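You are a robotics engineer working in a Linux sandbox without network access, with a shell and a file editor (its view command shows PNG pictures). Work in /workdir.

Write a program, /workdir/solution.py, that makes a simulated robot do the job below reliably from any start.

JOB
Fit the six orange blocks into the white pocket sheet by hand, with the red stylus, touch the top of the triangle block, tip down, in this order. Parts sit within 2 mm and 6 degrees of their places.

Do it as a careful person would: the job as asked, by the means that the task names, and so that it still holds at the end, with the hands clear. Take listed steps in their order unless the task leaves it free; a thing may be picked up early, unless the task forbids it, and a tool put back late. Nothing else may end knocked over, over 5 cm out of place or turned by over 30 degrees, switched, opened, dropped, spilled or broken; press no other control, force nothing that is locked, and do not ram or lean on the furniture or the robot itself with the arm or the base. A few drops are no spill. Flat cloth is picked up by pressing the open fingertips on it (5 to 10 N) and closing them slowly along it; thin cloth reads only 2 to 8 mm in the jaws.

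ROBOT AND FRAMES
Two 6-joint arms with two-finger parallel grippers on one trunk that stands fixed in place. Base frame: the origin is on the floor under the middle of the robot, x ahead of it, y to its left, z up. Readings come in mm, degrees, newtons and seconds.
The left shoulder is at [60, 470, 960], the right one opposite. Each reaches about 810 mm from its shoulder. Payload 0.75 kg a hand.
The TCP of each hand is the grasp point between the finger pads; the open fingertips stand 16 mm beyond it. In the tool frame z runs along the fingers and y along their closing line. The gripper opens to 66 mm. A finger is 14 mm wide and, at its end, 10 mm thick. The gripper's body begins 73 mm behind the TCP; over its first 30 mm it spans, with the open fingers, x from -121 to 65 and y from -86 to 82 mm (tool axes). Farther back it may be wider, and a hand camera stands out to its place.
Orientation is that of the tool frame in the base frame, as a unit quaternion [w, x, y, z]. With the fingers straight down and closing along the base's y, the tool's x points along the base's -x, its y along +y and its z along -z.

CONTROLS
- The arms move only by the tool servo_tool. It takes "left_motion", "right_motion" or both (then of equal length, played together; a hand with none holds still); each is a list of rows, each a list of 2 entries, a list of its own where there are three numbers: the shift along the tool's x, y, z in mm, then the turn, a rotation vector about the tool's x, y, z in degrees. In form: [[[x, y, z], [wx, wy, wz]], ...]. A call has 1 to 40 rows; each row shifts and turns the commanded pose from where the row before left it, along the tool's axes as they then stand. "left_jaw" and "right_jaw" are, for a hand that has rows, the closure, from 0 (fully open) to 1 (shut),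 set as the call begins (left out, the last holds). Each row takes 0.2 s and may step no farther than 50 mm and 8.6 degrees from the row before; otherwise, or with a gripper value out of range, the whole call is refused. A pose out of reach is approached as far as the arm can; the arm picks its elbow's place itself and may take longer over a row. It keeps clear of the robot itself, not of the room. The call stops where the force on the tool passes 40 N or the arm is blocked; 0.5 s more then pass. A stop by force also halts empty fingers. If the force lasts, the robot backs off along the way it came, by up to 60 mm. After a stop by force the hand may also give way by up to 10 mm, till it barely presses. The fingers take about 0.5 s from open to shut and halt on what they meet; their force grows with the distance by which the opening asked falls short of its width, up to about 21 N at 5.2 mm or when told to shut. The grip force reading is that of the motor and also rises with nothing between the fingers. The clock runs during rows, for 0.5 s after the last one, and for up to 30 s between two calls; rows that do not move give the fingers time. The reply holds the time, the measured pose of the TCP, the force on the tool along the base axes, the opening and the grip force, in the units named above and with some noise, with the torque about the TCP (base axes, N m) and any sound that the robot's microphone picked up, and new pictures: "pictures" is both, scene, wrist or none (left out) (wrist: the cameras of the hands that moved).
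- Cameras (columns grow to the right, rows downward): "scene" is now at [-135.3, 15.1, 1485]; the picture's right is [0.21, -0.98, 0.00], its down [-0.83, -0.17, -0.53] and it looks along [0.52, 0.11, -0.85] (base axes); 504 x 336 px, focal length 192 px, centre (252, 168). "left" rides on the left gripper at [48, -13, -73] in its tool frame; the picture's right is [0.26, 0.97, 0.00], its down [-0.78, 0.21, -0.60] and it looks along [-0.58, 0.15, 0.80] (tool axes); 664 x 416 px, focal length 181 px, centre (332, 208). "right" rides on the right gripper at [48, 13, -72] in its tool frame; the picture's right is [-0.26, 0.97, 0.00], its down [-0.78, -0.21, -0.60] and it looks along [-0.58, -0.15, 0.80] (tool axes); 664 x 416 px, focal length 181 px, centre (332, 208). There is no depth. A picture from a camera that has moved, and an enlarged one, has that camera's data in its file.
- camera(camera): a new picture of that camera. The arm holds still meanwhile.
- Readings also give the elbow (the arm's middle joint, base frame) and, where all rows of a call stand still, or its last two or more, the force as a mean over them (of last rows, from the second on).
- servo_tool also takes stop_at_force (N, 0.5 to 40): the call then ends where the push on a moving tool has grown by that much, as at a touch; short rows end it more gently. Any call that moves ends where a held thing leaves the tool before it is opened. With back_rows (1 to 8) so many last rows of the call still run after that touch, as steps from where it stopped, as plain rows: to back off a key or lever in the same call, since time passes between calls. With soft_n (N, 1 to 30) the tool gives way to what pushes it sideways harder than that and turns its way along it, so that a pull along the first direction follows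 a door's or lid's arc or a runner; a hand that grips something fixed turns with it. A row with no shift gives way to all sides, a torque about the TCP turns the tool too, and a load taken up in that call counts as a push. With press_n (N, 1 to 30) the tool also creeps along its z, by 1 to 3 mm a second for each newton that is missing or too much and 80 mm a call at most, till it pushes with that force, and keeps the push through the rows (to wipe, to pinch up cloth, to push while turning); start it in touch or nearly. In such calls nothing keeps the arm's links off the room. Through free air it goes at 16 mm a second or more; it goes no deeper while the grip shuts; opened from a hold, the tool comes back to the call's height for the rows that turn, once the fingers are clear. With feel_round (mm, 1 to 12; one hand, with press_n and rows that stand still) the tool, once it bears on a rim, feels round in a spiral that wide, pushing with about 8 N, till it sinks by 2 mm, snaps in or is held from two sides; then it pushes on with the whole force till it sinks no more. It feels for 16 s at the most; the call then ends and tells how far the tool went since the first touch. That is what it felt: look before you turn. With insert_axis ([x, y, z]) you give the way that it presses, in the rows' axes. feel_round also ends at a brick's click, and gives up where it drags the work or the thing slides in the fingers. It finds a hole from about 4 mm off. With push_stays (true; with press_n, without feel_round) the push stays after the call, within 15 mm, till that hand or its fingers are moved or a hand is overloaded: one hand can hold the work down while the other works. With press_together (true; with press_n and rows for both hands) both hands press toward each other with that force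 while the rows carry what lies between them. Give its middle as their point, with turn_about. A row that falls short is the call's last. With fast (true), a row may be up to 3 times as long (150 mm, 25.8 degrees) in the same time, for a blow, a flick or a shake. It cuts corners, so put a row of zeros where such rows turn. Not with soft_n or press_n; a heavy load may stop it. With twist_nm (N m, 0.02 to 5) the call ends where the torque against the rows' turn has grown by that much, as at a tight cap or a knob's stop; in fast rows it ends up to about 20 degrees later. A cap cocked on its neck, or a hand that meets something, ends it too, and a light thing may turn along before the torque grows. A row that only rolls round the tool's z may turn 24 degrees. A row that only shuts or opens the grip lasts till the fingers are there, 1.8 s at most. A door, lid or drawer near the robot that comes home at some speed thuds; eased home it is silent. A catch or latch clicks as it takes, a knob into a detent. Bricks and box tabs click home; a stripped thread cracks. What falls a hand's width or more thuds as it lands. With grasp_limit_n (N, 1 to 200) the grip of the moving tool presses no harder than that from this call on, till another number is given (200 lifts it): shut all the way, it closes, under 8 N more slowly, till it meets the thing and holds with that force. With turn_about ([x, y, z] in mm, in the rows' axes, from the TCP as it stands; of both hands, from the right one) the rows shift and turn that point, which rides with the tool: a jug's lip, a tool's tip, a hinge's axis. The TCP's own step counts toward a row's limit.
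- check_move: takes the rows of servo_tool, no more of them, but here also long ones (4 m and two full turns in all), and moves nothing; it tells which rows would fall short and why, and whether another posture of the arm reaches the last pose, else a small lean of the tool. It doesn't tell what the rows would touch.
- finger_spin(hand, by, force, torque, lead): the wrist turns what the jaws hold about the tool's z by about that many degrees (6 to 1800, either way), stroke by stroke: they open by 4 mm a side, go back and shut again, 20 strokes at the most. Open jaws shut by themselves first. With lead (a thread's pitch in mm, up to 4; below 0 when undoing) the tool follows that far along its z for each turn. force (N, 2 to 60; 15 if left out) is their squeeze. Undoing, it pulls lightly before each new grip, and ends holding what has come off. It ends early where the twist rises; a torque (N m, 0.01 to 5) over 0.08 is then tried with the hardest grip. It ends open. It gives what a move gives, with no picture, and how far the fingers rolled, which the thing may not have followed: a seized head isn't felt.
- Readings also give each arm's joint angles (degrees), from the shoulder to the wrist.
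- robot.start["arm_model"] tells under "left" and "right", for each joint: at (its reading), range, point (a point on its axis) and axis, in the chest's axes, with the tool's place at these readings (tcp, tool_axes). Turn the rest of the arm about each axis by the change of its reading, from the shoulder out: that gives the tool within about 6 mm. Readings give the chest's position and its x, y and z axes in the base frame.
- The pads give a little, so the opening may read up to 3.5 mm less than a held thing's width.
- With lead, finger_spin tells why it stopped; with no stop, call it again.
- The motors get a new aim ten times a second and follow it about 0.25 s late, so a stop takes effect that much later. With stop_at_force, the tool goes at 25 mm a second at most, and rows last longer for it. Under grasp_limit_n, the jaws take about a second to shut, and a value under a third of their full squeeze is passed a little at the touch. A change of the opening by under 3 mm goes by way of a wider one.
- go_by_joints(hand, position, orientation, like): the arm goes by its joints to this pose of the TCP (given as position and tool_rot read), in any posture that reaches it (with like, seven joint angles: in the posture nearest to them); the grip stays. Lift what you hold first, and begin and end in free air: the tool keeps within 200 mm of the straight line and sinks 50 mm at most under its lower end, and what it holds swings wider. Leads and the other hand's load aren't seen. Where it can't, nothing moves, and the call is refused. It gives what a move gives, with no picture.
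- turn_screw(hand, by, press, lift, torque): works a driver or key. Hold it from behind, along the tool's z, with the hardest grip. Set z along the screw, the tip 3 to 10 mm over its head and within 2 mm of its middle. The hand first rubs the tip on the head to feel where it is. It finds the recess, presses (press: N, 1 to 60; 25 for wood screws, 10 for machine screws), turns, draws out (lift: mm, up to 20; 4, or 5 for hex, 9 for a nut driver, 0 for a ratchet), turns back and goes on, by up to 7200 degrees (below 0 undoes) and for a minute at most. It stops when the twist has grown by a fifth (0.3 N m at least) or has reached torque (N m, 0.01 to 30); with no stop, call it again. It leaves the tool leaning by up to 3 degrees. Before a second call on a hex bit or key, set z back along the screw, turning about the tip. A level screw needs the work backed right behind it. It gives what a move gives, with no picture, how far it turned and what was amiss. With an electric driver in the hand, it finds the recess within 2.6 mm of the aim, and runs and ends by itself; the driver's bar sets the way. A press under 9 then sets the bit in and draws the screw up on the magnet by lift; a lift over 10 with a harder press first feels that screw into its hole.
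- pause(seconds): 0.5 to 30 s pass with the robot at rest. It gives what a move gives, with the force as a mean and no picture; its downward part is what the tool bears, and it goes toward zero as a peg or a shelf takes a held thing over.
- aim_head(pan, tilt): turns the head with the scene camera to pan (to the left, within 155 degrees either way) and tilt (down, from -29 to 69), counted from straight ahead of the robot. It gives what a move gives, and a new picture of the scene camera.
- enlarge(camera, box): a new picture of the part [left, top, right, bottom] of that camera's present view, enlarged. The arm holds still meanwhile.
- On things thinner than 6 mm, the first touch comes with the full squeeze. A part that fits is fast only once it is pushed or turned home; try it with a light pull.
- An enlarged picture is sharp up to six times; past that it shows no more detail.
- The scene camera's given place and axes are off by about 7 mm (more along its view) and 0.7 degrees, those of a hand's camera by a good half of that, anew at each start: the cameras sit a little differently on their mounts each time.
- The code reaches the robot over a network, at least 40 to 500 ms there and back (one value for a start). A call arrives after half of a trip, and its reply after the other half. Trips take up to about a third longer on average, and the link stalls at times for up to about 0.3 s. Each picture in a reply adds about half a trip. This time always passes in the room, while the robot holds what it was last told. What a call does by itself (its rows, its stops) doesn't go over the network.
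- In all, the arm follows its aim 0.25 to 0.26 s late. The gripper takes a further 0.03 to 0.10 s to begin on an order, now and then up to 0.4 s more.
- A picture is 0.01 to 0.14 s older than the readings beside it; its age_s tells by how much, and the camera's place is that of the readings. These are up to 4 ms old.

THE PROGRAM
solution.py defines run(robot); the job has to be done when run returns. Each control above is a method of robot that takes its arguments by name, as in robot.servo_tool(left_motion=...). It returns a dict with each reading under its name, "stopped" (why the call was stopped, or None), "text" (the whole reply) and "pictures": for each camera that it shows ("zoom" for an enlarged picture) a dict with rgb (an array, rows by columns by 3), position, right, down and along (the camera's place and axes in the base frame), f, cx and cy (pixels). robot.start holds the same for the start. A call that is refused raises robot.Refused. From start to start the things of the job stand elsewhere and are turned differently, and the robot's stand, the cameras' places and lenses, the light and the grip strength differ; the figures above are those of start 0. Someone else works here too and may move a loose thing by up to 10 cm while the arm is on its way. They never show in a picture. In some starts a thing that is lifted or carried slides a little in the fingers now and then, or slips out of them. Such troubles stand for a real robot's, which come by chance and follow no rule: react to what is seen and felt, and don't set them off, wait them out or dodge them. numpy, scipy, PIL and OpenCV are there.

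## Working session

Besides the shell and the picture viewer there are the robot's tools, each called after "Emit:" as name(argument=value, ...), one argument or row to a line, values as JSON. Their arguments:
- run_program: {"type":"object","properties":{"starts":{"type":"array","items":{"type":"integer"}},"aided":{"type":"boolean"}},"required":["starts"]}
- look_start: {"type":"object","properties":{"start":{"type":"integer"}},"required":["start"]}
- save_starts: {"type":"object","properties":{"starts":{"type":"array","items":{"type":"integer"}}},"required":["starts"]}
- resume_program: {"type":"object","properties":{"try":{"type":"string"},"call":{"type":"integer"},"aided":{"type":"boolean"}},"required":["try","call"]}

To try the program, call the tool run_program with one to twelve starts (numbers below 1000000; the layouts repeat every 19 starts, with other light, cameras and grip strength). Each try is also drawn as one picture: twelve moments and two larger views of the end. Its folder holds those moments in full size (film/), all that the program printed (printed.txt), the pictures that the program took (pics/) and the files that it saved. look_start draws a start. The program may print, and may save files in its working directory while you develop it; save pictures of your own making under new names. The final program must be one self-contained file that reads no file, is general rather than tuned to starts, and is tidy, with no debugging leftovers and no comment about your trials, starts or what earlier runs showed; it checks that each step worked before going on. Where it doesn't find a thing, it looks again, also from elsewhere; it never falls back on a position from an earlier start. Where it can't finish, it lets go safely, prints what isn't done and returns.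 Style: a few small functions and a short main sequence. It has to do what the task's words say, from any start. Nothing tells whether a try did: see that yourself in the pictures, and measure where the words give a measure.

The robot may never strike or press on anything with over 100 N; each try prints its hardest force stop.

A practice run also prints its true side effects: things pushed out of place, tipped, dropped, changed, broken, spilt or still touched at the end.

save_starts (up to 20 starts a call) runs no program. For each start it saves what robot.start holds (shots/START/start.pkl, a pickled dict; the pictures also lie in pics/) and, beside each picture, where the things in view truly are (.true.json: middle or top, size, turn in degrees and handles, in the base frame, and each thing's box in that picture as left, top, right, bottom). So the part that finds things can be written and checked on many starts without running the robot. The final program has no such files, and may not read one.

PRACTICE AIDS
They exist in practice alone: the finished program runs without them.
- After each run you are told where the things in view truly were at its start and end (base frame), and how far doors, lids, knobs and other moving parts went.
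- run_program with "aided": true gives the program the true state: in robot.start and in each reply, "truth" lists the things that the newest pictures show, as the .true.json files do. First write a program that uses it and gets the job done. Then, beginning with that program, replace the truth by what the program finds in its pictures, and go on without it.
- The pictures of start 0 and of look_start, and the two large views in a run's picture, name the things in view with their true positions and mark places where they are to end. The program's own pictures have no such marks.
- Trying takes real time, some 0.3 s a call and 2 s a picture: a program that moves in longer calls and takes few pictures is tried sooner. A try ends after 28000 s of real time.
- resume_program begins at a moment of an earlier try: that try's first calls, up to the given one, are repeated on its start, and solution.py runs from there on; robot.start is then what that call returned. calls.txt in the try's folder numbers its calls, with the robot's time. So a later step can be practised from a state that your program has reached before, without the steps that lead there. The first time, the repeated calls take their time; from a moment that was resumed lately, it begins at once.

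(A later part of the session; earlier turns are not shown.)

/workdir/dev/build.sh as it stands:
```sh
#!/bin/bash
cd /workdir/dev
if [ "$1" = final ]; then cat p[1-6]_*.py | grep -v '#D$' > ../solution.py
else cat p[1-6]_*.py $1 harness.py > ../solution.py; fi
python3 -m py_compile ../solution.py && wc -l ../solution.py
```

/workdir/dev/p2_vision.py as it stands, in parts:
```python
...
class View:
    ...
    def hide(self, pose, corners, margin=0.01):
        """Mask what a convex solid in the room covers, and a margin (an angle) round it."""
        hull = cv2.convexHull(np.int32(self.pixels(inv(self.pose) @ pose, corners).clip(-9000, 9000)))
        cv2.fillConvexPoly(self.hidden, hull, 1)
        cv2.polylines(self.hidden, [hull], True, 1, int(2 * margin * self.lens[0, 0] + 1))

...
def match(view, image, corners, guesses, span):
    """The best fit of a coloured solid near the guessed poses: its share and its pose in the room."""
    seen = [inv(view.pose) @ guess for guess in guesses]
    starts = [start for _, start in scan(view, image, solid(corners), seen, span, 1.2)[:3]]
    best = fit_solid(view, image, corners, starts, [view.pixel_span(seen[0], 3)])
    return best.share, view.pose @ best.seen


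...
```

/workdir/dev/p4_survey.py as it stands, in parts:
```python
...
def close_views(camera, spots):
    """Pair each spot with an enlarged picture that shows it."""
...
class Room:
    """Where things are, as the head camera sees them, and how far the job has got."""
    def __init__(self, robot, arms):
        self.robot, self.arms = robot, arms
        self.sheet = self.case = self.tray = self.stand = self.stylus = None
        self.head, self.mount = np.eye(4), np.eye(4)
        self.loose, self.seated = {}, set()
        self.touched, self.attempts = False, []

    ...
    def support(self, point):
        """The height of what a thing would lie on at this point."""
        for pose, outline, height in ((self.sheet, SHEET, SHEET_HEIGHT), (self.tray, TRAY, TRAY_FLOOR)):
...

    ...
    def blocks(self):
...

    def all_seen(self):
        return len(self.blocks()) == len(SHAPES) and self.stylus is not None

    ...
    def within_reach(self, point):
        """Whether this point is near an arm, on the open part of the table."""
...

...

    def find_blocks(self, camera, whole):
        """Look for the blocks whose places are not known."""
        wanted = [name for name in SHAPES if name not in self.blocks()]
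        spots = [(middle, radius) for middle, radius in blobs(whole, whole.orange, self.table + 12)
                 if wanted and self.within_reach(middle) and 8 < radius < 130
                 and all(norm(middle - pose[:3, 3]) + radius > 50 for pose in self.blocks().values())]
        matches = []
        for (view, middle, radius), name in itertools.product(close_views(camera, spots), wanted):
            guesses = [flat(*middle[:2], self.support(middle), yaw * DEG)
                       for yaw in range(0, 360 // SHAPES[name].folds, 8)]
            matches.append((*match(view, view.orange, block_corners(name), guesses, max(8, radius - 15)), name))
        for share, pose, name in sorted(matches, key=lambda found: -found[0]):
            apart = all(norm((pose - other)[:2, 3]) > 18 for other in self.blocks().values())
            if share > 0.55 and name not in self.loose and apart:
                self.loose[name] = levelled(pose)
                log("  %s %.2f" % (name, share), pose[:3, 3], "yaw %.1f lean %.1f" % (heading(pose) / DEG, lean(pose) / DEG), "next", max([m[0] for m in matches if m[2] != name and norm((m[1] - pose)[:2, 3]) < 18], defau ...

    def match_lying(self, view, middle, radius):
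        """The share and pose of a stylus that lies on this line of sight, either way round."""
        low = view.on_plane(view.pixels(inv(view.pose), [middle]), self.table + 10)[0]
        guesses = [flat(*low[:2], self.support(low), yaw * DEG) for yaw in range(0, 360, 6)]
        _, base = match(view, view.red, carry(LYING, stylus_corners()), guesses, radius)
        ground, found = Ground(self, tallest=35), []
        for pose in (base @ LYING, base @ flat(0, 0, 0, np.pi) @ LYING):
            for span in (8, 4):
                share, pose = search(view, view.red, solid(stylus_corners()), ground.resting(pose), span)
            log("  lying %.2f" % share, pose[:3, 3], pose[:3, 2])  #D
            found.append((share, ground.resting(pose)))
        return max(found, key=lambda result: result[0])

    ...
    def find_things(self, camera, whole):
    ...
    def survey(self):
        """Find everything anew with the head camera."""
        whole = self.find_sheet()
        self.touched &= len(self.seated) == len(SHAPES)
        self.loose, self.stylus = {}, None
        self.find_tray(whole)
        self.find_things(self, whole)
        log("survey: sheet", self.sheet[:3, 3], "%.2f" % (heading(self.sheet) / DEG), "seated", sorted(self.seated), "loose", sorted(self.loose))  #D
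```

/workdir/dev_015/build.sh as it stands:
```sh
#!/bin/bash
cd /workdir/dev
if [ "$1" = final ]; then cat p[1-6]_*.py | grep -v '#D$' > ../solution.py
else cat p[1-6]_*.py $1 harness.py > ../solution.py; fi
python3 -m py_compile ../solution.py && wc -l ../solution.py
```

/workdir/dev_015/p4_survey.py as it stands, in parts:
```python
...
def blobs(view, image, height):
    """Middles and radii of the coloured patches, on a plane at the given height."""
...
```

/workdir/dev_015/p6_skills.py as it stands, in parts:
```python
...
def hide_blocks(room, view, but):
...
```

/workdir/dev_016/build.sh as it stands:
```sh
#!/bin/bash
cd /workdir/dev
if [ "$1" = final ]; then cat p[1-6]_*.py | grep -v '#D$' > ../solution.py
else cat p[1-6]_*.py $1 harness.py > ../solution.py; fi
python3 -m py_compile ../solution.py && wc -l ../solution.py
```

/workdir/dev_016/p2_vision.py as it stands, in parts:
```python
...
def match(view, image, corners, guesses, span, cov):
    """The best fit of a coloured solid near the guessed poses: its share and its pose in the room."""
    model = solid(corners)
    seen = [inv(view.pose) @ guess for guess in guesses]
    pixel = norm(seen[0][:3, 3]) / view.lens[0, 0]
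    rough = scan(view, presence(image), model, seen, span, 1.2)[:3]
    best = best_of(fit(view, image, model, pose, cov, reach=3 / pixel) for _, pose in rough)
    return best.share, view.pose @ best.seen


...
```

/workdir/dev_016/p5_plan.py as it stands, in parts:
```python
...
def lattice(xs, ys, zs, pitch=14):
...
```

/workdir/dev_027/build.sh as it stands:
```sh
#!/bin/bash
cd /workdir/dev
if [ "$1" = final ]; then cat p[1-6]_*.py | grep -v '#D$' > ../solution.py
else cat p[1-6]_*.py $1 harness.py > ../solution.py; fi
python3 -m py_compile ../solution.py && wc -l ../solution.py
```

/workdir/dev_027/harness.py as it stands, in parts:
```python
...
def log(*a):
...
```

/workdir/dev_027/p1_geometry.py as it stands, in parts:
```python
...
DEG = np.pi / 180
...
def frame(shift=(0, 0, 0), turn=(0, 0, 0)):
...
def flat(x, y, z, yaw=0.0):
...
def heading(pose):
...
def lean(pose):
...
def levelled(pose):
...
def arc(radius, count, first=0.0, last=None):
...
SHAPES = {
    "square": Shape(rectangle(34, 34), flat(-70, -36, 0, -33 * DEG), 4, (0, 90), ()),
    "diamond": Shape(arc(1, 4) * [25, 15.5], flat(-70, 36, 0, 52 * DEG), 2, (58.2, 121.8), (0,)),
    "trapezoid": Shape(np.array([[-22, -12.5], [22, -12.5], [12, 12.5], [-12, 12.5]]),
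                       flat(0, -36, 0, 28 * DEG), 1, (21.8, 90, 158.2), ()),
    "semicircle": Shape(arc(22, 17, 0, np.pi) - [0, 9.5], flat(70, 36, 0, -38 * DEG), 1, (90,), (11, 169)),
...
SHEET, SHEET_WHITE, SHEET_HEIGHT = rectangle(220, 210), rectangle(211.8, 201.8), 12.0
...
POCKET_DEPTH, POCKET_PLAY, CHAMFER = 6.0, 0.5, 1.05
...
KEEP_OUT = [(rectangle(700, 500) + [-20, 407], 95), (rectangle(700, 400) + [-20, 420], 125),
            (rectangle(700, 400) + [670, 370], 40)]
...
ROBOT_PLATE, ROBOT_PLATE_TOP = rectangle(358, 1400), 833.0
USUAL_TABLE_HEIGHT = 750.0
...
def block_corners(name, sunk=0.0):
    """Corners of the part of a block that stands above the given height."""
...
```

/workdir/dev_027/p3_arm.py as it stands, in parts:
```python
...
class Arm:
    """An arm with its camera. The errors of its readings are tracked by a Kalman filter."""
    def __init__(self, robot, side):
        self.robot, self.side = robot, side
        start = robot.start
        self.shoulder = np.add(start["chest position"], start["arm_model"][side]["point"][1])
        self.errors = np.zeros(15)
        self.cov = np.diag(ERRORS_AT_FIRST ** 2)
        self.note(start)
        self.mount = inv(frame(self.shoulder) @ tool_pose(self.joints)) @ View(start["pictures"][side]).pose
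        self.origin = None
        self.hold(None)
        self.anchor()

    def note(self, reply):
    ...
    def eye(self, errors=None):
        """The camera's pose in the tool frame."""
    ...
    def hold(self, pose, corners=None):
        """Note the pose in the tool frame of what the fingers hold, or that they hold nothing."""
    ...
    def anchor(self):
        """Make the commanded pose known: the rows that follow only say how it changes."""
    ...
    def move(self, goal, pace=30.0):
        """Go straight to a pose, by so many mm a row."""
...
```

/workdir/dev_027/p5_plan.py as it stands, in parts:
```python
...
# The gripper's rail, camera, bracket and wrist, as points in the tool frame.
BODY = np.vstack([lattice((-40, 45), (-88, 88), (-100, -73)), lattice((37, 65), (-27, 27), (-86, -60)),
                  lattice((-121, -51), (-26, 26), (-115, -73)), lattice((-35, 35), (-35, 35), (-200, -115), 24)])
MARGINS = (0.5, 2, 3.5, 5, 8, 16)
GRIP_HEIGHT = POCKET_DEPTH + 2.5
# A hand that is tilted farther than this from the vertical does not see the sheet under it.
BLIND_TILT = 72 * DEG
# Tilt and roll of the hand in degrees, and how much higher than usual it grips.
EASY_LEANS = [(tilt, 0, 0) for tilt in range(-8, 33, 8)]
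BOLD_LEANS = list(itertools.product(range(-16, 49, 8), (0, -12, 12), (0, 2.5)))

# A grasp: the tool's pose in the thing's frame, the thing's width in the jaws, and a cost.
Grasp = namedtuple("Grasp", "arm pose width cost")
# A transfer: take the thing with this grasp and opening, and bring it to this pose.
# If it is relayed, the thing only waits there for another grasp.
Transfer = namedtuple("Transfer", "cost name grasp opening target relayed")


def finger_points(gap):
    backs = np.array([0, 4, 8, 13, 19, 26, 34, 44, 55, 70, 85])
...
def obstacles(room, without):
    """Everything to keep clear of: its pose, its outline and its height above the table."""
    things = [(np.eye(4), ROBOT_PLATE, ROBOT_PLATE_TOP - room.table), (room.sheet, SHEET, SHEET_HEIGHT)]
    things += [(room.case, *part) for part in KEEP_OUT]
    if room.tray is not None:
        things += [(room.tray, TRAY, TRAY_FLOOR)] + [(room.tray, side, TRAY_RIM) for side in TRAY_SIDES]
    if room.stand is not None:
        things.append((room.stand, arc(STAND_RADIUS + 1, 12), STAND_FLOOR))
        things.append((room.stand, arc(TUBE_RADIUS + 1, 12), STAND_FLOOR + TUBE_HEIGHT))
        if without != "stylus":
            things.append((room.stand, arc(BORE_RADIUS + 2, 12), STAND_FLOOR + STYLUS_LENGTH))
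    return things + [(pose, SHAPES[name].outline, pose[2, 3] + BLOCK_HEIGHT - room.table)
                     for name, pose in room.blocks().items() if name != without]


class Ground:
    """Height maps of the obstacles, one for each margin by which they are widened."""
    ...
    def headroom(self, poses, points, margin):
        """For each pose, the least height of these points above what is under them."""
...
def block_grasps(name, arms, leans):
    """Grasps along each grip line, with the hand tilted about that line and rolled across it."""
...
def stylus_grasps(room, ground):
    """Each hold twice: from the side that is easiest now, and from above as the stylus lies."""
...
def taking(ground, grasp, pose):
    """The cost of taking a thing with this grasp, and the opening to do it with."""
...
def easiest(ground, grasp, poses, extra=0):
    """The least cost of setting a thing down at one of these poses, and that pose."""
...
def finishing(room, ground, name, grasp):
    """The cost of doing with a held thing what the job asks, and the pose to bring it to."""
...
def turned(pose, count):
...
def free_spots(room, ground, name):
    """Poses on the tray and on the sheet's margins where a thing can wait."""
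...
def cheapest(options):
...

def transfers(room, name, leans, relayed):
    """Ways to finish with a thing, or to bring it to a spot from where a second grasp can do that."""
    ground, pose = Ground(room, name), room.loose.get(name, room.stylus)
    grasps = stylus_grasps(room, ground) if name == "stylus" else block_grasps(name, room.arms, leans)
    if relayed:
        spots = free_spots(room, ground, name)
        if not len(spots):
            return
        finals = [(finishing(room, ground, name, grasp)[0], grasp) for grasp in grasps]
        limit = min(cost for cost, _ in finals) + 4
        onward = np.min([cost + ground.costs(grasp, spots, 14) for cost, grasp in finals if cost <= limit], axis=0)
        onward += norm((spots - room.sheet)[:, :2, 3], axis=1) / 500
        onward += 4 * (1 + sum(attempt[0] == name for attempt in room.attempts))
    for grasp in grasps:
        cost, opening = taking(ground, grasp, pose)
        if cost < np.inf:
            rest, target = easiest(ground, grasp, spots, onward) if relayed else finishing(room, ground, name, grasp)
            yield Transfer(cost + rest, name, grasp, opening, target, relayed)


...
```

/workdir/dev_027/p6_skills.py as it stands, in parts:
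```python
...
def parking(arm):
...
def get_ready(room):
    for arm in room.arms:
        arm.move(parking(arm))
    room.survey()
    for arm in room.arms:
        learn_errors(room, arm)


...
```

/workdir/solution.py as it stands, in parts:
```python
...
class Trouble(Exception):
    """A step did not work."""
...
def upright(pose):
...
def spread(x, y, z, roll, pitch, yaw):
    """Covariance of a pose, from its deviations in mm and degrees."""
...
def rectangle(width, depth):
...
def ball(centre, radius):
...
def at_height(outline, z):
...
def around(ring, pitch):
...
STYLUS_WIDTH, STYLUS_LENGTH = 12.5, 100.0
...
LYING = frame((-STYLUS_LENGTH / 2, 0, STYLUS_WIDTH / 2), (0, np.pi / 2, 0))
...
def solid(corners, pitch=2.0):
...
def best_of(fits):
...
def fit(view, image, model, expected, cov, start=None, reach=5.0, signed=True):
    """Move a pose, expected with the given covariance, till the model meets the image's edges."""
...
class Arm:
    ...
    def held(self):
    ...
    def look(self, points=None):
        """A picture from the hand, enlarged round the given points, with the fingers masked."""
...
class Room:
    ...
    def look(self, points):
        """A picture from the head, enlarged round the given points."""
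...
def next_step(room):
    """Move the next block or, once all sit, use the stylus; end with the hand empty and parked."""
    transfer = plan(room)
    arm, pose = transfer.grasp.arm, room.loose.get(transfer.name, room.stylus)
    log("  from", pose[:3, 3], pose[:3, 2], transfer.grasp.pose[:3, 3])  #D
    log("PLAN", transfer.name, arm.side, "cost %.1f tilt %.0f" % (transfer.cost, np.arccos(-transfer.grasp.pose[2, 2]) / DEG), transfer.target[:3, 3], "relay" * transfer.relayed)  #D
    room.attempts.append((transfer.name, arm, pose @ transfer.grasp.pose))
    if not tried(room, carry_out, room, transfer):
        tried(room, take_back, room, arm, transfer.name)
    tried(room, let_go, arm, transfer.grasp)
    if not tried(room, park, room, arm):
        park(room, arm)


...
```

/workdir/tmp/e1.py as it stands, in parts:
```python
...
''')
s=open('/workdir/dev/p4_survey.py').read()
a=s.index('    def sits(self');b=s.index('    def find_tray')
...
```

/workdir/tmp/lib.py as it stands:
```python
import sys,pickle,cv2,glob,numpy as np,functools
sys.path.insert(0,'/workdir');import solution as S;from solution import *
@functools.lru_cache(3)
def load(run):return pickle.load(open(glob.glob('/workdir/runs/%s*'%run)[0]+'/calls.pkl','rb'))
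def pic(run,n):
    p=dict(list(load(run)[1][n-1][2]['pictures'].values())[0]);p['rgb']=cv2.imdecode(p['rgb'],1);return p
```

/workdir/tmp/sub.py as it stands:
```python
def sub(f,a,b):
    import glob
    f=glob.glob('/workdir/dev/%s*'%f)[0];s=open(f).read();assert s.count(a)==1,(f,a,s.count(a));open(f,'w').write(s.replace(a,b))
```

```bash
cd /workdir/tmp; cat > e2.py <<'EOF'
from sub import sub
sub('p3','''        self.origin = None
        self.hold(None)
        self.anchor()
''','''        self.wanted = self.aim = self.sense = self.bias = self.origin = None
        self.hold(None)
''')
sub('p6','''    for arm in room.arms:
        arm.move(parking(arm))
''','''    for arm in room.arms:
        arm.anchor()
        arm.move(parking(arm))
''')
sub('p4','''        self.loose, self.seated = {}, set()
''','''        self.loose, self.seated, self.strays = {}, set(), []
''')
s=open('/workdir/dev/p4_survey.py').read()
a=s.index('    def find_blocks(self');b=s.index('    def match_lying')
s=s[:a]+'''    def unknown_orange(self, view):
        """Middles and radii of the orange patches in reach that no known block accounts for."""
        for name, pose in self.blocks().items():
            view.hide(pose, block_corners(name))
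        patches = blobs(view, view.orange * (view.hidden == 0), self.table + 12)
        return [(middle, radius) for middle, radius in patches if 8 < radius < 130 and self.within_reach(middle)]

    def find_blocks(self, camera, whole):
        """Look for the blocks whose places are not known; note what is orange and fits none."""
        wanted = [name for name in SHAPES if name not in self.blocks()]
        spots, matches = self.unknown_orange(whole) if wanted else [], []
        for (view, middle, radius), name in itertools.product(close_views(camera, spots), wanted):
            guesses = [flat(*middle[:2], self.support(middle), yaw * DEG)
                       for yaw in range(0, 360 // SHAPES[name].folds, 8)]
            share, pose = match(view, view.orange, block_corners(name), guesses, max(8, radius - 15))
            matches.append((share, pose, name))
        for share, pose, name in sorted(matches, key=lambda found: -found[0]):
            if share > 0.55 and name not in self.loose and self.vacant(pose[:3, 3]):
                self.loose[name] = levelled(pose)
                log("  %s %.2f" % (name, share), pose[:3, 3], "yaw %.1f lean %.1f" % (heading(pose) / DEG, lean(pose) / DEG), "next", max([m[0] for m in matches if m[2] != name and norm((m[1] - pose)[:2, 3]) < 18], default=0).__round__(2))  #D
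        self.strays += self.unknown_orange(whole)
        self.strays = [spot for spot in self.strays if len(self.blocks()) < len(SHAPES) and self.vacant(spot[0])]
        if self.strays: log("  strays", self.strays)  #D

'''+s[b:]
open('/workdir/dev/p4_survey.py','w').write(s)
sub('p4','''    def all_seen(self):''','''    def vacant(self, point):
        return all(norm((point - pose[:3, 3])[:2]) > 18 for pose in self.blocks().values())

    def all_seen(self):''')
sub('p4','''        self.loose, self.stylus = {}, None
''','''        self.loose, self.strays, self.stylus = {}, [], None
''')
sub('p5','''    things = [(np.eye(4), ROBOT_PLATE, ROBOT_PLATE_TOP - room.table), (room.sheet, SHEET, SHEET_HEIGHT)]
    things += [(room.case, *part) for part in KEEP_OUT]
''','''    things = [(np.eye(4), ROBOT_PLATE, ROBOT_PLATE_TOP - min(room.table, USUAL_TABLE_HEIGHT)),
              (room.sheet, SHEET, SHEET_HEIGHT), *((room.case, *part) for part in KEEP_OUT)]
    things += [(frame(middle), arc(radius, 12), STRAY_HEIGHT) for middle, radius in room.strays]
''')
sub('p5','''GRIP_HEIGHT = POCKET_DEPTH + 2.5
''','''GRIP_HEIGHT = POCKET_DEPTH + 2.5
# How high a block that is not made out may stand, since it may be on its side.
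STRAY_HEIGHT = 50
''')
EOF
python3 e2.py; cd ..; dev/build.sh; sed -n 179,225p runs/027_start8/log.txt | cut -c1-170
```

```text
1448 ../solution.py
[206] sheet share 0.78
[206]   tray 1.09 [276.13  15.32 766.73]
[210]   semicircle 1.00 [239.75  76.55 769.67] yaw -74.7 lean 0.0 next 0.53
[210]   triangle 0.95 [ 235.94 -174.51  765.22] yaw 70.9 lean 0.1 next 0.44
[210]   diamond 0.95 [243.12  12.69 770.26] yaw 177.2 lean 0.0 next 0.57
[210]   square 0.93 [313.39  16.56 769.67] yaw 9.2 lean 0.1 next 0.37
[210]   trapezoid 0.91 [ 386.3  -151.81  766.01] yaw 4.9 lean 5.3 next 0.59
[211]   stylus 0.98 [417.72   5.68 773.89] [-0.  0.  1.]
[211] survey: sheet [299.   244.57 778.73] -90.75 seated [] loose ['diamond', 'semicircle', 'square', 'trapezoid', 'triangle']
[211] LOOKOUT [ 400.   -100.    766.73]
[214]   calib right share 0.95 [0.48 0.95 0.95] [-4.23 -1.47  1.41] [-0.11  0.07  0.1 ]
[218] LOOKOUT [400.   100.   766.73]
[221]   calib left share 0.99 [0.99 0.99 0.99] [ 1.01  0.3  -1.24] [ 0.12 -0.02  0.09]
[224] LOOKOUT [ 400.   -350.    766.73]
[227]   calib right share 0.92 [0.92 0.92 0.92] [-1.03  0.62  0.64] [ 0.04  0.14 -0.04]
[230] LOOKOUT [400.   350.   766.73]
[233]   calib left share 0.99 [0.99 0.99 0.99] [ 1.73  1.34 -0.89] [-0.23  0.24 -0.14]
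[237]   from [243.12  12.69 770.26] [0. 0. 1.] [-2.97  1.84 24.5 ]
[237] PLAN diamond left cost 0.4 tilt 0 [335.91 314.09 772.73] 
[240]   see diamond 0.98 [-0.05  2.27 -1.71] [-0.01 -0.01  0.09]
[241]    settle 1.53 0.43 [ 0.12  0.4  -0.67 -0.17  0.45  0.13]
[242]   see diamond 0.92 [ 0.39  0.37 -0.38] [ 0.01 -0.01  0.11]
[243]    settle 0.78 1.65 [-0.08 -0.41  0.41  0.02 -0.39 -0.43]
[244]   sunk [ 0.91 -0.    0.76]
[245]   gripped gap 25.5 of 26.3 [ 0.83 -0.09  0.45]
[246]   held diamond 1.00 gap 25.5 [-0.04 -0.44  0.27 -0.04 -0.01  0.02]
[248] DROP diamond [264.99  79.66 799.35]
[250] TROUBLE let fall
[256] sheet share 0.78
[256]   tray 1.11 [276.16  15.21 766.73]
[260]   square 1.00 [312.79  16.19 770.34] yaw 8.7 lean 2.1 next 0.37
[260]   semicircle 0.98 [239.71  76.54 769.74] yaw -74.6 lean 0.0 next 0.5
[260]   triangle 0.94 [ 235.96 -174.5   765.28] yaw 70.9 lean 0.1 next 0.44
[260]   trapezoid 0.91 [ 386.31 -151.81  766.01] yaw 4.9 lean 5.1 next 0.59
[261]   stylus 0.99 [417.5    5.65 774.1 ] [-0.  0.  1.]
[261] survey: sheet [299.01 244.57 778.73] -90.75 seated [] loose ['semicircle', 'square', 'trapezoid', 'triangle']
[261] LOOKOUT [ 400.   -100.    766.73]
[264]   calib right share 0.94 [0.94 0.94 0.94] [ 1.25 -1.07  0.86] [-0.05 -0.13  0.03]
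[268] LOOKOUT [400.   100.   766.73]
[271]   calib left share 0.98 [0.98 0.98 0.98] [-0.   -0.71  1.28] [-0.15 -0.06  0.07]
[275] LOOKOUT [ 400.   -350.    766.73]
[278]   calib right share 0.94 [0.94 0.94 0.94] [-1.08  0.92  0.29] [ 0.06  0.15 -0.06]
[282] LOOKOUT [400.   350.   766.73]
[285]   calib left share 0.99 [0.99 0.99 0.99] [-0.27  0.34 -0.9 ] [ 0.11  0.13 -0.08]
[288]   diamond 0.70 [265.21 172.69 778.67] yaw 80.6 lean 4.0 next 0.37
[290]   from [239.71  76.54 769.74] [0. 0. 1.] [ 3.5  1.5 24.5]
[290] PLAN semicircle left cost 0.4 tilt 0 [334.09 174.11 772.73] 
```

```bash
cd /workdir/tmp; cat > e3.py <<'EOF'
from sub import sub
s=open('/workdir/dev/p4_survey.py').read()
a=s.index('    def unknown_orange(self');b=s.index('    def match_lying')
s=s[:a]+'''    def hide_blocks(self, view):
        for name, pose in self.blocks().items():
            view.hide(pose, block_corners(name), 5 / norm((pose - view.pose)[:3, 3]))

    def unknown_orange(self, view):
        """Middles and radii of the orange patches in reach that may be missing blocks."""
        self.hide_blocks(view)
        patches = blobs(view, cv2.blur(view.orange * (view.hidden == 0), (3, 3)), self.table + 12)
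        return [(middle, radius) for middle, radius in patches
                if self.missing() and 8 < radius < 130 and self.within_reach(middle) and self.vacant(middle)]

    def match_block(self, view, middle, radius, name):
        self.hide_blocks(view)
        guesses = [flat(*middle[:2], self.support(middle), yaw * DEG)
                   for yaw in range(0, 360 // SHAPES[name].folds, 8)]
        return match(view, view.orange, block_corners(name), guesses, max(8, radius - 12))

    def find_blocks(self, camera, whole):
        """Look for the missing blocks; a second round tells apart those that lie close together."""
        for _ in range(2):
            matches = [(*self.match_block(*spot, name), name)
                       for spot in close_views(camera, self.unknown_orange(whole)) for name in self.missing()]
            for share, pose, name in sorted(matches, key=lambda found: -found[0]):
                if share > 0.55 and name in self.missing() and self.vacant(pose[:3, 3]):
                    self.loose[name] = levelled(pose)
                    log("  %s %.2f" % (name, share), pose[:3, 3], "yaw %.1f lean %.1f" % (heading(pose) / DEG, lean(pose) / DEG), "next", max([m[0] for m in matches if m[2] != name and norm((m[1] - pose)[:2, 3]) < 18], default=0).__round__(2))  #D

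'''+s[b:]
open('/workdir/dev/p4_survey.py','w').write(s)
sub('p4','''    def vacant(self, point):''','''    def missing(self):
        return [name for name in SHAPES if name not in self.blocks()]

    def vacant(self, point):''')
sub('p4','''        return len(self.blocks()) == len(SHAPES) and self.stylus is not None''','''        return not self.missing() and self.stylus is not None''')
sub('p4','''        self.loose, self.strays, self.stylus = {}, [], None
''','''        self.loose, self.stylus = {}, None
''')
sub('p4','''        self.find_things(self, whole)
''','''        self.find_things(self, whole)
        self.strays = self.unknown_orange(whole)
        if self.strays: log("  strays", self.strays)  #D
''')
sub('p5','''    things += [(frame(middle), arc(radius, 12), STRAY_HEIGHT) for middle, radius in room.strays]
''','''    things += [(frame(middle), arc(radius + 3, 12), STRAY_HEIGHT)
               for middle, radius in room.strays if room.vacant(middle)]
''')
EOF
python3 e3.py; cd ..; dev/build.sh; cd tmp; cat > u1.py <<'EOF'
from lib import *
import time
S.DRAW=True; S.draw=lambda *a:None
run='027_start8';calls=load(run)[1]
for n in range(250,262):print(n,calls[n-1][0],calls[n-1][1] if calls[n-1][0] in('enlarge','aim_head') else '')
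EOF
python3 u1.py; python3 g.py 027_start8 3 500 255 256 257 258 259 260
```

```text
1457 ../solution.py
250 pause 
251 servo_tool 
252 servo_tool 
253 servo_tool 
254 go_by_joints 
255 aim_head {'pan': 0, 'tilt': 55}
256 enlarge {'camera': 'scene', 'box': [134, 156, 228, 218]}
257 enlarge {'camera': 'scene', 'box': [250, 137, 334, 193]}
258 enlarge {'camera': 'scene', 'box': [196, 162, 280, 218]}
259 enlarge {'camera': 'scene', 'box': [177, 167, 261, 223]}
260 enlarge {'camera': 'scene', 'box': [262, 173, 346, 229]}
261 enlarge {'camera': 'scene', 'box': [211, 120, 295, 176]}
```

View /workdir/tmp/a.png

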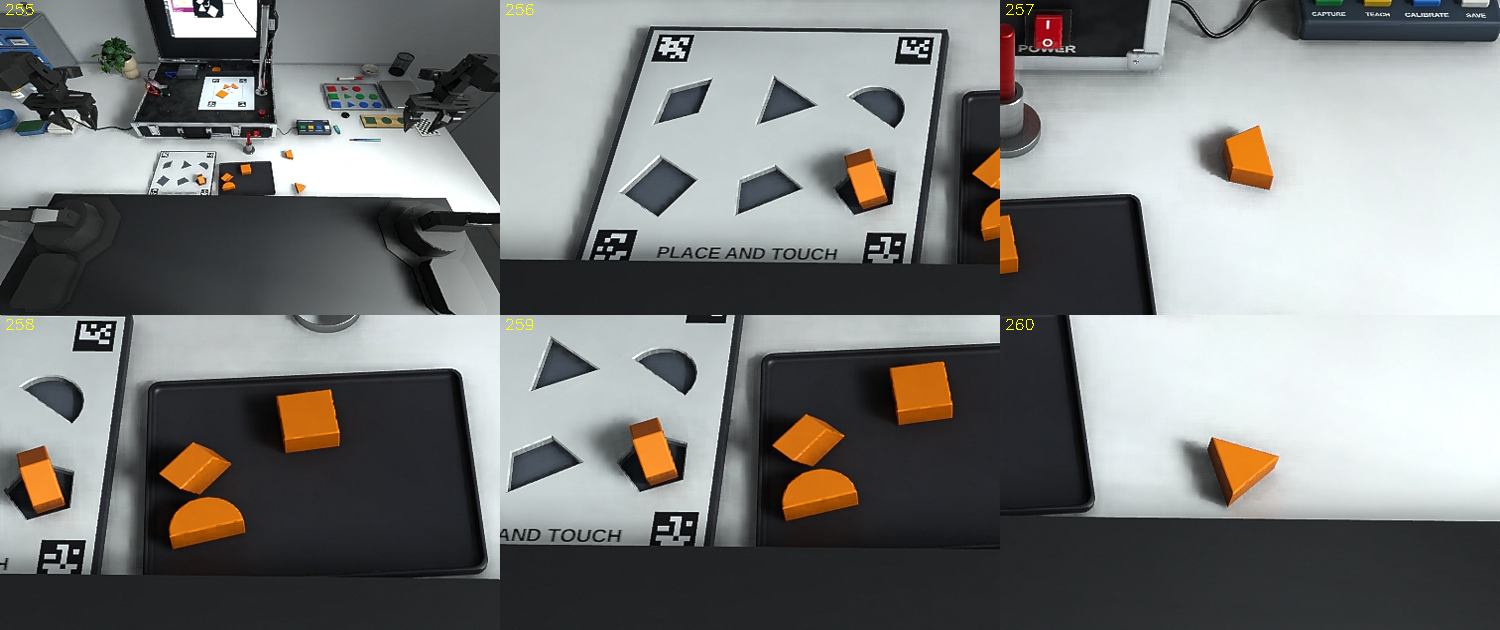

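```bash
cd /workdir/tmp; cat > u1.py <<'EOF'
from lib import *
import time
S.DRAW=True; S.draw=lambda *a:None
run='027_start8';start,calls=load(run)
class R:
    def __init__(s,ns):s.start=start;s.ns=ns
    def aim_head(s,**k):return {'pictures':{'scene':pic(run,s.ns[0])}}
    def enlarge(s,camera,box):
        n=min(s.ns[1:],key=lambda n:abs(np.array(calls[n-1][1]['box'])-box).sum());print('  enlarge',box,'->',n)
        return {'pictures':{'zoom':pic(run,n)}}
for ns in ([5,6,7,8,9,10],list(range(255,262))):
    r=R(ns)
    if ns[0]==5: room=Room(r,[Arm(r,s) for s in('left','right')])
    room.robot=r;t=time.time();room.survey();print(time.time()-t)
EOF
python3 u1.py
```

```text
  enlarge [136, 157, 226, 217] -> 6
[0] sheet share 0.79
[0]   tray 1.07 [275.97  15.34 766.73]
  enlarge [250, 137, 334, 193] -> 7
  enlarge [198, 162, 282, 218] -> 8
  enlarge [261, 173, 345, 229] -> 9
[0]   pentagon 1.00 [309.24  80.65 769.96] yaw 52.6 lean 1.3 next 0.63
[0]   semicircle 1.00 [239.69  76.56 769.69] yaw -74.7 lean 0.0 next 0.53
[0]   diamond 0.97 [243.05  12.7  770.32] yaw 177.2 lean 0.0 next 0.59
[0]   triangle 0.94 [ 235.92 -174.5   765.29] yaw 71.0 lean 0.1 next 0.46
[0]   square 0.93 [313.35  16.58 769.69] yaw 9.2 lean 0.1 next 0.35
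[0]   trapezoid 0.92 [ 386.19 -151.76  766.17] yaw 5.0 lean 5.2 next 0.6
  enlarge [213, 119, 297, 175] -> 10
[0]   stylus 1.00 [417.55   5.67 774.09] [-0.  0.  1.]
[0] survey: sheet [299.05 246.96 778.73] -90.69 seated [] loose ['diamond', 'pentagon', 'semicircle', 'square', 'trapezoid', 'triangle']
5.948495864868164
  enlarge [134, 156, 228, 218] -> 256
[0] sheet share 0.78
[0]   tray 1.11 [276.16  15.21 766.73]
  enlarge [250, 137, 334, 193] -> 257
  enlarge [195, 162, 279, 218] -> 258
  enlarge [177, 167, 261, 223] -> 259
  enlarge [261, 173, 345, 229] -> 260
[0]   square 1.00 [312.79  16.19 770.34] yaw 8.7 lean 2.1 next 0.37
[0]   semicircle 0.98 [239.71  76.54 769.74] yaw -74.6 lean 0.0 next 0.5
[0]   triangle 0.94 [ 235.94 -174.5   765.32] yaw 71.0 lean 0.1 next 0.44
[0]   trapezoid 0.91 [ 386.31 -151.81  766.01] yaw 4.9 lean 5.1 next 0.59
  enlarge [174, 163, 258, 219] -> 259
  enlarge [211, 120, 295, 176] -> 261
[0]   stylus 0.99 [417.68   5.65 773.92] [-0.  0.  1.]
[0]   strays [(array([278.91,  83.79, 778.73]), np.float64(21.66066707886883)), (array([268.73, 175.86, 778.73]), np.float64(21.758632264548808))]
[0] survey: sheet [299.01 244.57 778.73] -90.75 seated [] loose ['semicircle', 'square', 'trapezoid', 'triangle']
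5.556375741958618
```

```bash
cd /workdir; dev/build.sh final; awk 'length>105{print FILENAME": "FNR": "length}' solution.py | wc -l; awk 'length>110{print FNR": "length": "$0}' solution.py; python3 -m pyflakes solution.py 2>&1 | head; python3 - <<'EOF'
import re,ast
s=open('/workdir/solution.py').read();t=ast.parse(s)
names=[n.name for n in ast.walk(t) if isinstance(n,(ast.FunctionDef,ast.ClassDef))]+[x.id for n in t.body if isinstance(n,ast.Assign) for tt in n.targets for x in ast.walk(tt) if isinstance(x,ast.Name)]
print([n for n in names if len(re.findall(r'\b'+n+r'\b',s))<2])
print(len(names),sorted([(n.end_lineno-n.lineno+1,n.name) for n in ast.walk(t) if isinstance(n,ast.FunctionDef)])[-10:])
EOF
```

```text
1384 ../solution.py
28
396: 114:     steady, tilted = (best_of(fit(view, image, solid(corners), start, spread(4, 4, 2, tilt, tilt, 8), reach=reach)
663: 111:             views.append(camera.look(np.vstack([ball(m, r + 15) for m, r in spots if norm(m - middle) < 150])))
856: 113:                   lattice((-121, -51), (-26, 26), (-115, -73)), lattice((-35, 35), (-35, 35), (-200, -115), 24)])
984: 113:     cost, spare = min((ground.costs(grasp, pose, spare)[0] + extra, spare) for spare, extra in ((14, 0), (7, 2)))
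1015: 116:     outline, rest = (rectangle(STYLUS_LENGTH, 40), LYING) if name == "stylus" else (SHAPES[name].outline, np.eye(4))
1034: 115:         onward = np.min([cost + ground.costs(grasp, spots, 14) for cost, grasp in finals if cost <= limit], axis=0)
1040: 117:             rest, target = easiest(ground, grasp, spots, onward) if relayed else finishing(room, ground, name, grasp)
1047: 114:     stages = [(EASY_LEANS, False, 6), (EASY_LEANS, True, 16), (BOLD_LEANS, False, 16), (BOLD_LEANS, True, np.inf)]
1051: 112:         best = cheapest([option for name in names for option in transfers(room, name, leans, relayed)] + [best])
1308: 113:     _, home = easiest(Ground(room, "stylus"), grasp._replace(pose=inv(grasp.arm.held())), turned(room.stand, 60))
python3.13: No module named pyflakes
[]
208 [(14, 'close_on'), (15, '__init__'), (15, 'block_grasps'), (15, 'obstacles'), (15, 'sheet_views'), (18, 'find_stylus'), (18, 'transfers'), (19, 'follow'), (21, 'fit'), (22, 'scan')]
```

```bash
cd /workdir/tmp; cat > e4.py <<'EOF'
from sub import sub
sub('p2','''    steady, tilted = (best_of(fit(view, image, solid(corners), start, spread(4, 4, 2, tilt, tilt, 8), reach=reach)
                              for start in starts for reach in reaches) for tilt in (0.3, 6))
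''','''    model = solid(corners)
    steady, tilted = (best_of(fit(view, image, model, start, spread(4, 4, 2, tilt, tilt, 8), reach=reach)
                              for start in starts for reach in reaches) for tilt in (0.3, 6))
''')
sub('p4','''            views.append(camera.look(np.vstack([ball(m, r + 15) for m, r in spots if norm(m - middle) < 150])))
''','''            nearby = [ball(other, size + 15) for other, size in spots if norm(other - middle) < 150]
            views.append(camera.look(np.vstack(nearby)))
''')
sub('p5','''BODY = np.vstack([lattice((-40, 45), (-88, 88), (-100, -73)), lattice((37, 65), (-27, 27), (-86, -60)),
                  lattice((-121, -51), (-26, 26), (-115, -73)), lattice((-35, 35), (-35, 35), (-200, -115), 24)])
''','''BODY = np.vstack([lattice((-40, 45), (-88, 88), (-100, -73)),
                  lattice((37, 65), (-27, 27), (-86, -60)),
                  lattice((-121, -51), (-26, 26), (-115, -73)),
                  lattice((-35, 35), (-35, 35), (-200, -115), 24)])
''')
sub('p5','''    cost, spare = min((ground.costs(grasp, pose, spare)[0] + extra, spare) for spare, extra in ((14, 0), (7, 2)))
''','''    cost, spare = min((ground.costs(grasp, pose, 14)[0], 14), (ground.costs(grasp, pose, 7)[0] + 2, 7))
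''')
sub('p5','''    outline, rest = (rectangle(STYLUS_LENGTH, 40), LYING) if name == "stylus" else (SHAPES[name].outline, np.eye(4))
    return spots[ground.headroom(spots, around(at_height(outline, 0), 4)[0], 8) > -2] @ rest
''','''    outline = rectangle(STYLUS_LENGTH, 40) if name == "stylus" else SHAPES[name].outline
    spots = spots[ground.headroom(spots, around(at_height(outline, 0), 4)[0], 8) > -2]
    return spots @ LYING if name == "stylus" else spots
''')
s=open('/workdir/dev/p5_plan.py').read()
a=s.index('def transfers(');
s=s[:a]+'''def onward_costs(room, ground, name, grasps, spots):
    """For each spot, the cost of letting a thing wait there and finishing with a second grasp."""
    finals = np.array([finishing(room, ground, name, grasp)[0] for grasp in grasps])
    costs = np.min([final + ground.costs(grasp, spots, 14)
                    for final, grasp in zip(finals, grasps) if final <= finals.min() + 4], axis=0)
    earlier = sum(attempt.name == name for attempt in room.attempts)
    return costs + norm((spots - room.sheet)[:, :2, 3], axis=1) / 500 + 4 * (1 + earlier)


def transfers(room, name, leans, relayed):
    """Ways to finish with a thing, or to bring it to a spot from where a second grasp can do that."""
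    ground, pose = Ground(room, name), room.loose.get(name, room.stylus)
    grasps = stylus_grasps(room, ground) if name == "stylus" else block_grasps(name, room.arms, leans)
    if relayed:
        spots = free_spots(room, ground, name)
        if not len(spots):
            return
        onward = onward_costs(room, ground, name, grasps, spots)
    for grasp in grasps:
        cost, opening = taking(ground, grasp, pose)
        if cost < np.inf:
            rest, target = (easiest(ground, grasp, spots, onward) if relayed
                            else finishing(room, ground, name, grasp))
            yield Transfer(cost + rest, name, grasp, opening, target, relayed)


def plan(room):
    """The easiest next transfer; relays and bold grasps are weighed only while nothing is easy."""
    names, stages, best = list(room.loose), STAGES, None
    if len(room.seated) == len(SHAPES) and room.stylus is not None:
        names, stages = ["stylus"], STAGES[:1 if upright(room.stylus) else 2]
    for leans, relayed, enough in stages:
        options = [option for name in names for option in transfers(room, name, leans, relayed)]
        best = cheapest(options + [best])
        if best and best.cost < enough:
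            break
    if best is None:
        raise Trouble("nothing that is left can be seen and reached")
    return best
'''
open('/workdir/dev/p5_plan.py','w').write(s)
sub('p5','''BOLD_LEANS = list(itertools.product(range(-16, 49, 8), (0, -12, 12), (0, 2.5)))
''','''BOLD_LEANS = list(itertools.product(range(-16, 49, 8), (0, -12, 12), (0, 2.5)))
# The stages of planning: the leans, whether by a relay, and the cost that is low enough to stop at.
STAGES = [(EASY_LEANS, False, 6), (EASY_LEANS, True, 16), (BOLD_LEANS, False, 16), (BOLD_LEANS, True, np.inf)]
''')
sub('p5','''Transfer = namedtuple("Transfer", "cost name grasp opening target relayed")
''','''Transfer = namedtuple("Transfer", "cost name grasp opening target relayed")
# An attempt that was made at a thing: with which arm, and the tool's pose at the grasp.
Attempt = namedtuple("Attempt", "name arm tool")
''')
sub('p6','room.attempts.append((transfer.name, arm, pose @ transfer.grasp.pose))','room.attempts.append(Attempt(transfer.name, arm, pose @ transfer.grasp.pose))')
sub('p6','''    _, home = easiest(Ground(room, "stylus"), grasp._replace(pose=inv(grasp.arm.held())), turned(room.stand, 60))
''','''    grasp = grasp._replace(pose=inv(grasp.arm.held()))
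    _, home = easiest(Ground(room, "stylus"), grasp, turned(room.stand, 60))
''')
EOF
python3 e4.py; cd ..; dev/build.sh final;  awk 'length>110{print FNR": "length": "$0}' solution.py; dev/build.sh; cd tmp; cat t2.py | head -30; timeout 300 python3 t2.py 9 17 0 2>&1 | tail -30
```

```text
1400 ../solution.py
1473 ../solution.py
import pickle,time,json,sys
sys.path.insert(0,'/workdir');import solution as S;from solution import *
S.log=lambda *a:None
def anchor(self):self.wanted=self.aim=self.joints
Arm.anchor=anchor
def truth(s):
    T={}
    for c in ['scene','left','right']:
        for t in json.load(open(f'/workdir/shots/{s}/pics/000_{c}.true.json'))['things']:T[t['name']]=t
    return T
def mkroom(s):
    class Rb:
        start=pickle.load(open(f'/workdir/shots/{s}/start.pkl','rb'))
    T=truth(s);rb=Rb();arms=[Arm(rb,h) for h in('left','right')];room=Room(rb,arms)
    room.case=room.sheet=flat(*T['pocket sheet']['centre'][:2],762,-np.pi/2)
    t=T.get('block tray',dict(centre=[307,-82],yaw=-88));room.tray=flat(*t['centre'][:2],750,t['yaw']*DEG)
    room.stylus=room.stand=flat(*T.get('red stylus',T.get('stylus stand'))['centre'][:2],758)
    room.loose={n:flat(*T[n+' block']['centre'][:2],T[n+' block']['foot_top_z'][0],T[n+' block']['yaw']*DEG) for n in SHAPES}
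    return room
def play(room):
    out=[]
    for it in range(16):
        try:p=plan(room)
        except Trouble:out.append('STUCK '+' '.join(room.loose));break
        out.append('%s:%s%d%s(%.0f)'%(p.name[:3],p.grasp.arm.side[0],round(np.arccos(-p.grasp.pose[2,2])/DEG),'>' if p.relayed else '',p.cost))
        room.attempts.append((p.name,p.grasp.arm,room.loose.get(p.name,room.stylus)@p.grasp.pose))
        if p.name=='stylus':
            if not p.relayed:break
            room.stylus=p.target
        elif p.relayed:room.loose[p.name]=p.target
Traceback (most recent call last):
  File "/workdir/tmp/t2.py", line 36, in <module>
    print(s,'sx %d min %d'%(room.sheet[0,3],mn),' '.join(play(room)),'%.0fs'%(time.time()-t0),flush=True)
                                                         ~~~~^^^^^^
  File "/workdir/tmp/t2.py", line 23, in play
    try:p=plan(room)
          ~~~~^^^^^^
  File "/workdir/solution.py", line 1079, in plan
    options = [option for name in names for option in transfers(room, name, leans, relayed)]
                                                      ~~~~~~~~~^^^^^^^^^^^^^^^^^^^^^^^^^^^^
  File "/workdir/solution.py", line 1064, in transfers
    onward = onward_costs(room, ground, name, grasps, spots)
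  File "/workdir/solution.py", line 1052, in onward_costs
    earlier = sum(attempt.name == name for attempt in room.attempts)
  File "/workdir/solution.py", line 1052, in <genexpr>
    earlier = sum(attempt.name == name for attempt in room.attempts)
                  ^^^^^^^^^^^^
AttributeError: 'tuple' object has no attribute 'name'
```

```bash
cd /workdir/tmp; sed -i 's/room.attempts.append((p.name/room.attempts.append(Attempt(p.name/' t2.py; timeout 500 python3 t2.py 9 17 0 8 2>&1 | tail -30; cd ..
```

```text
9 sx 455 min 340 pen:l16(3) sem:l8(3) tri:r0>(5) tri:l8(1) squ:r0>(6) squ:l8(1) dia:r8>(6) dia:l8(1) tra:r27>(22) tra:l0(1) sty:l44(1) 22s
17 sx 505 min 380 tri:r0>(7) tri:l16(2) pen:l24(7) dia:r8>(8) dia:l16(3) squ:r8>(8) squ:l16(5) tra:r32>(13) tra:l0(0) sem:l24(17) sty:r44(10) 36s
0 sx 455 min 382 dia:l8(1) pen:l8(1) sem:l16(3) tri:l24(5) tra:r0>(5) tra:l0(1) squ:r8>(6) squ:l0(0) sty:l36(1) 9s
8 sx 305 min 249 pen:l0(0) sem:l0(0) dia:l0(1) squ:l0(1) tri:r0>(5) tri:l0(0) tra:r0>(5) tra:l0(0) sty:l32(1) 19s
```

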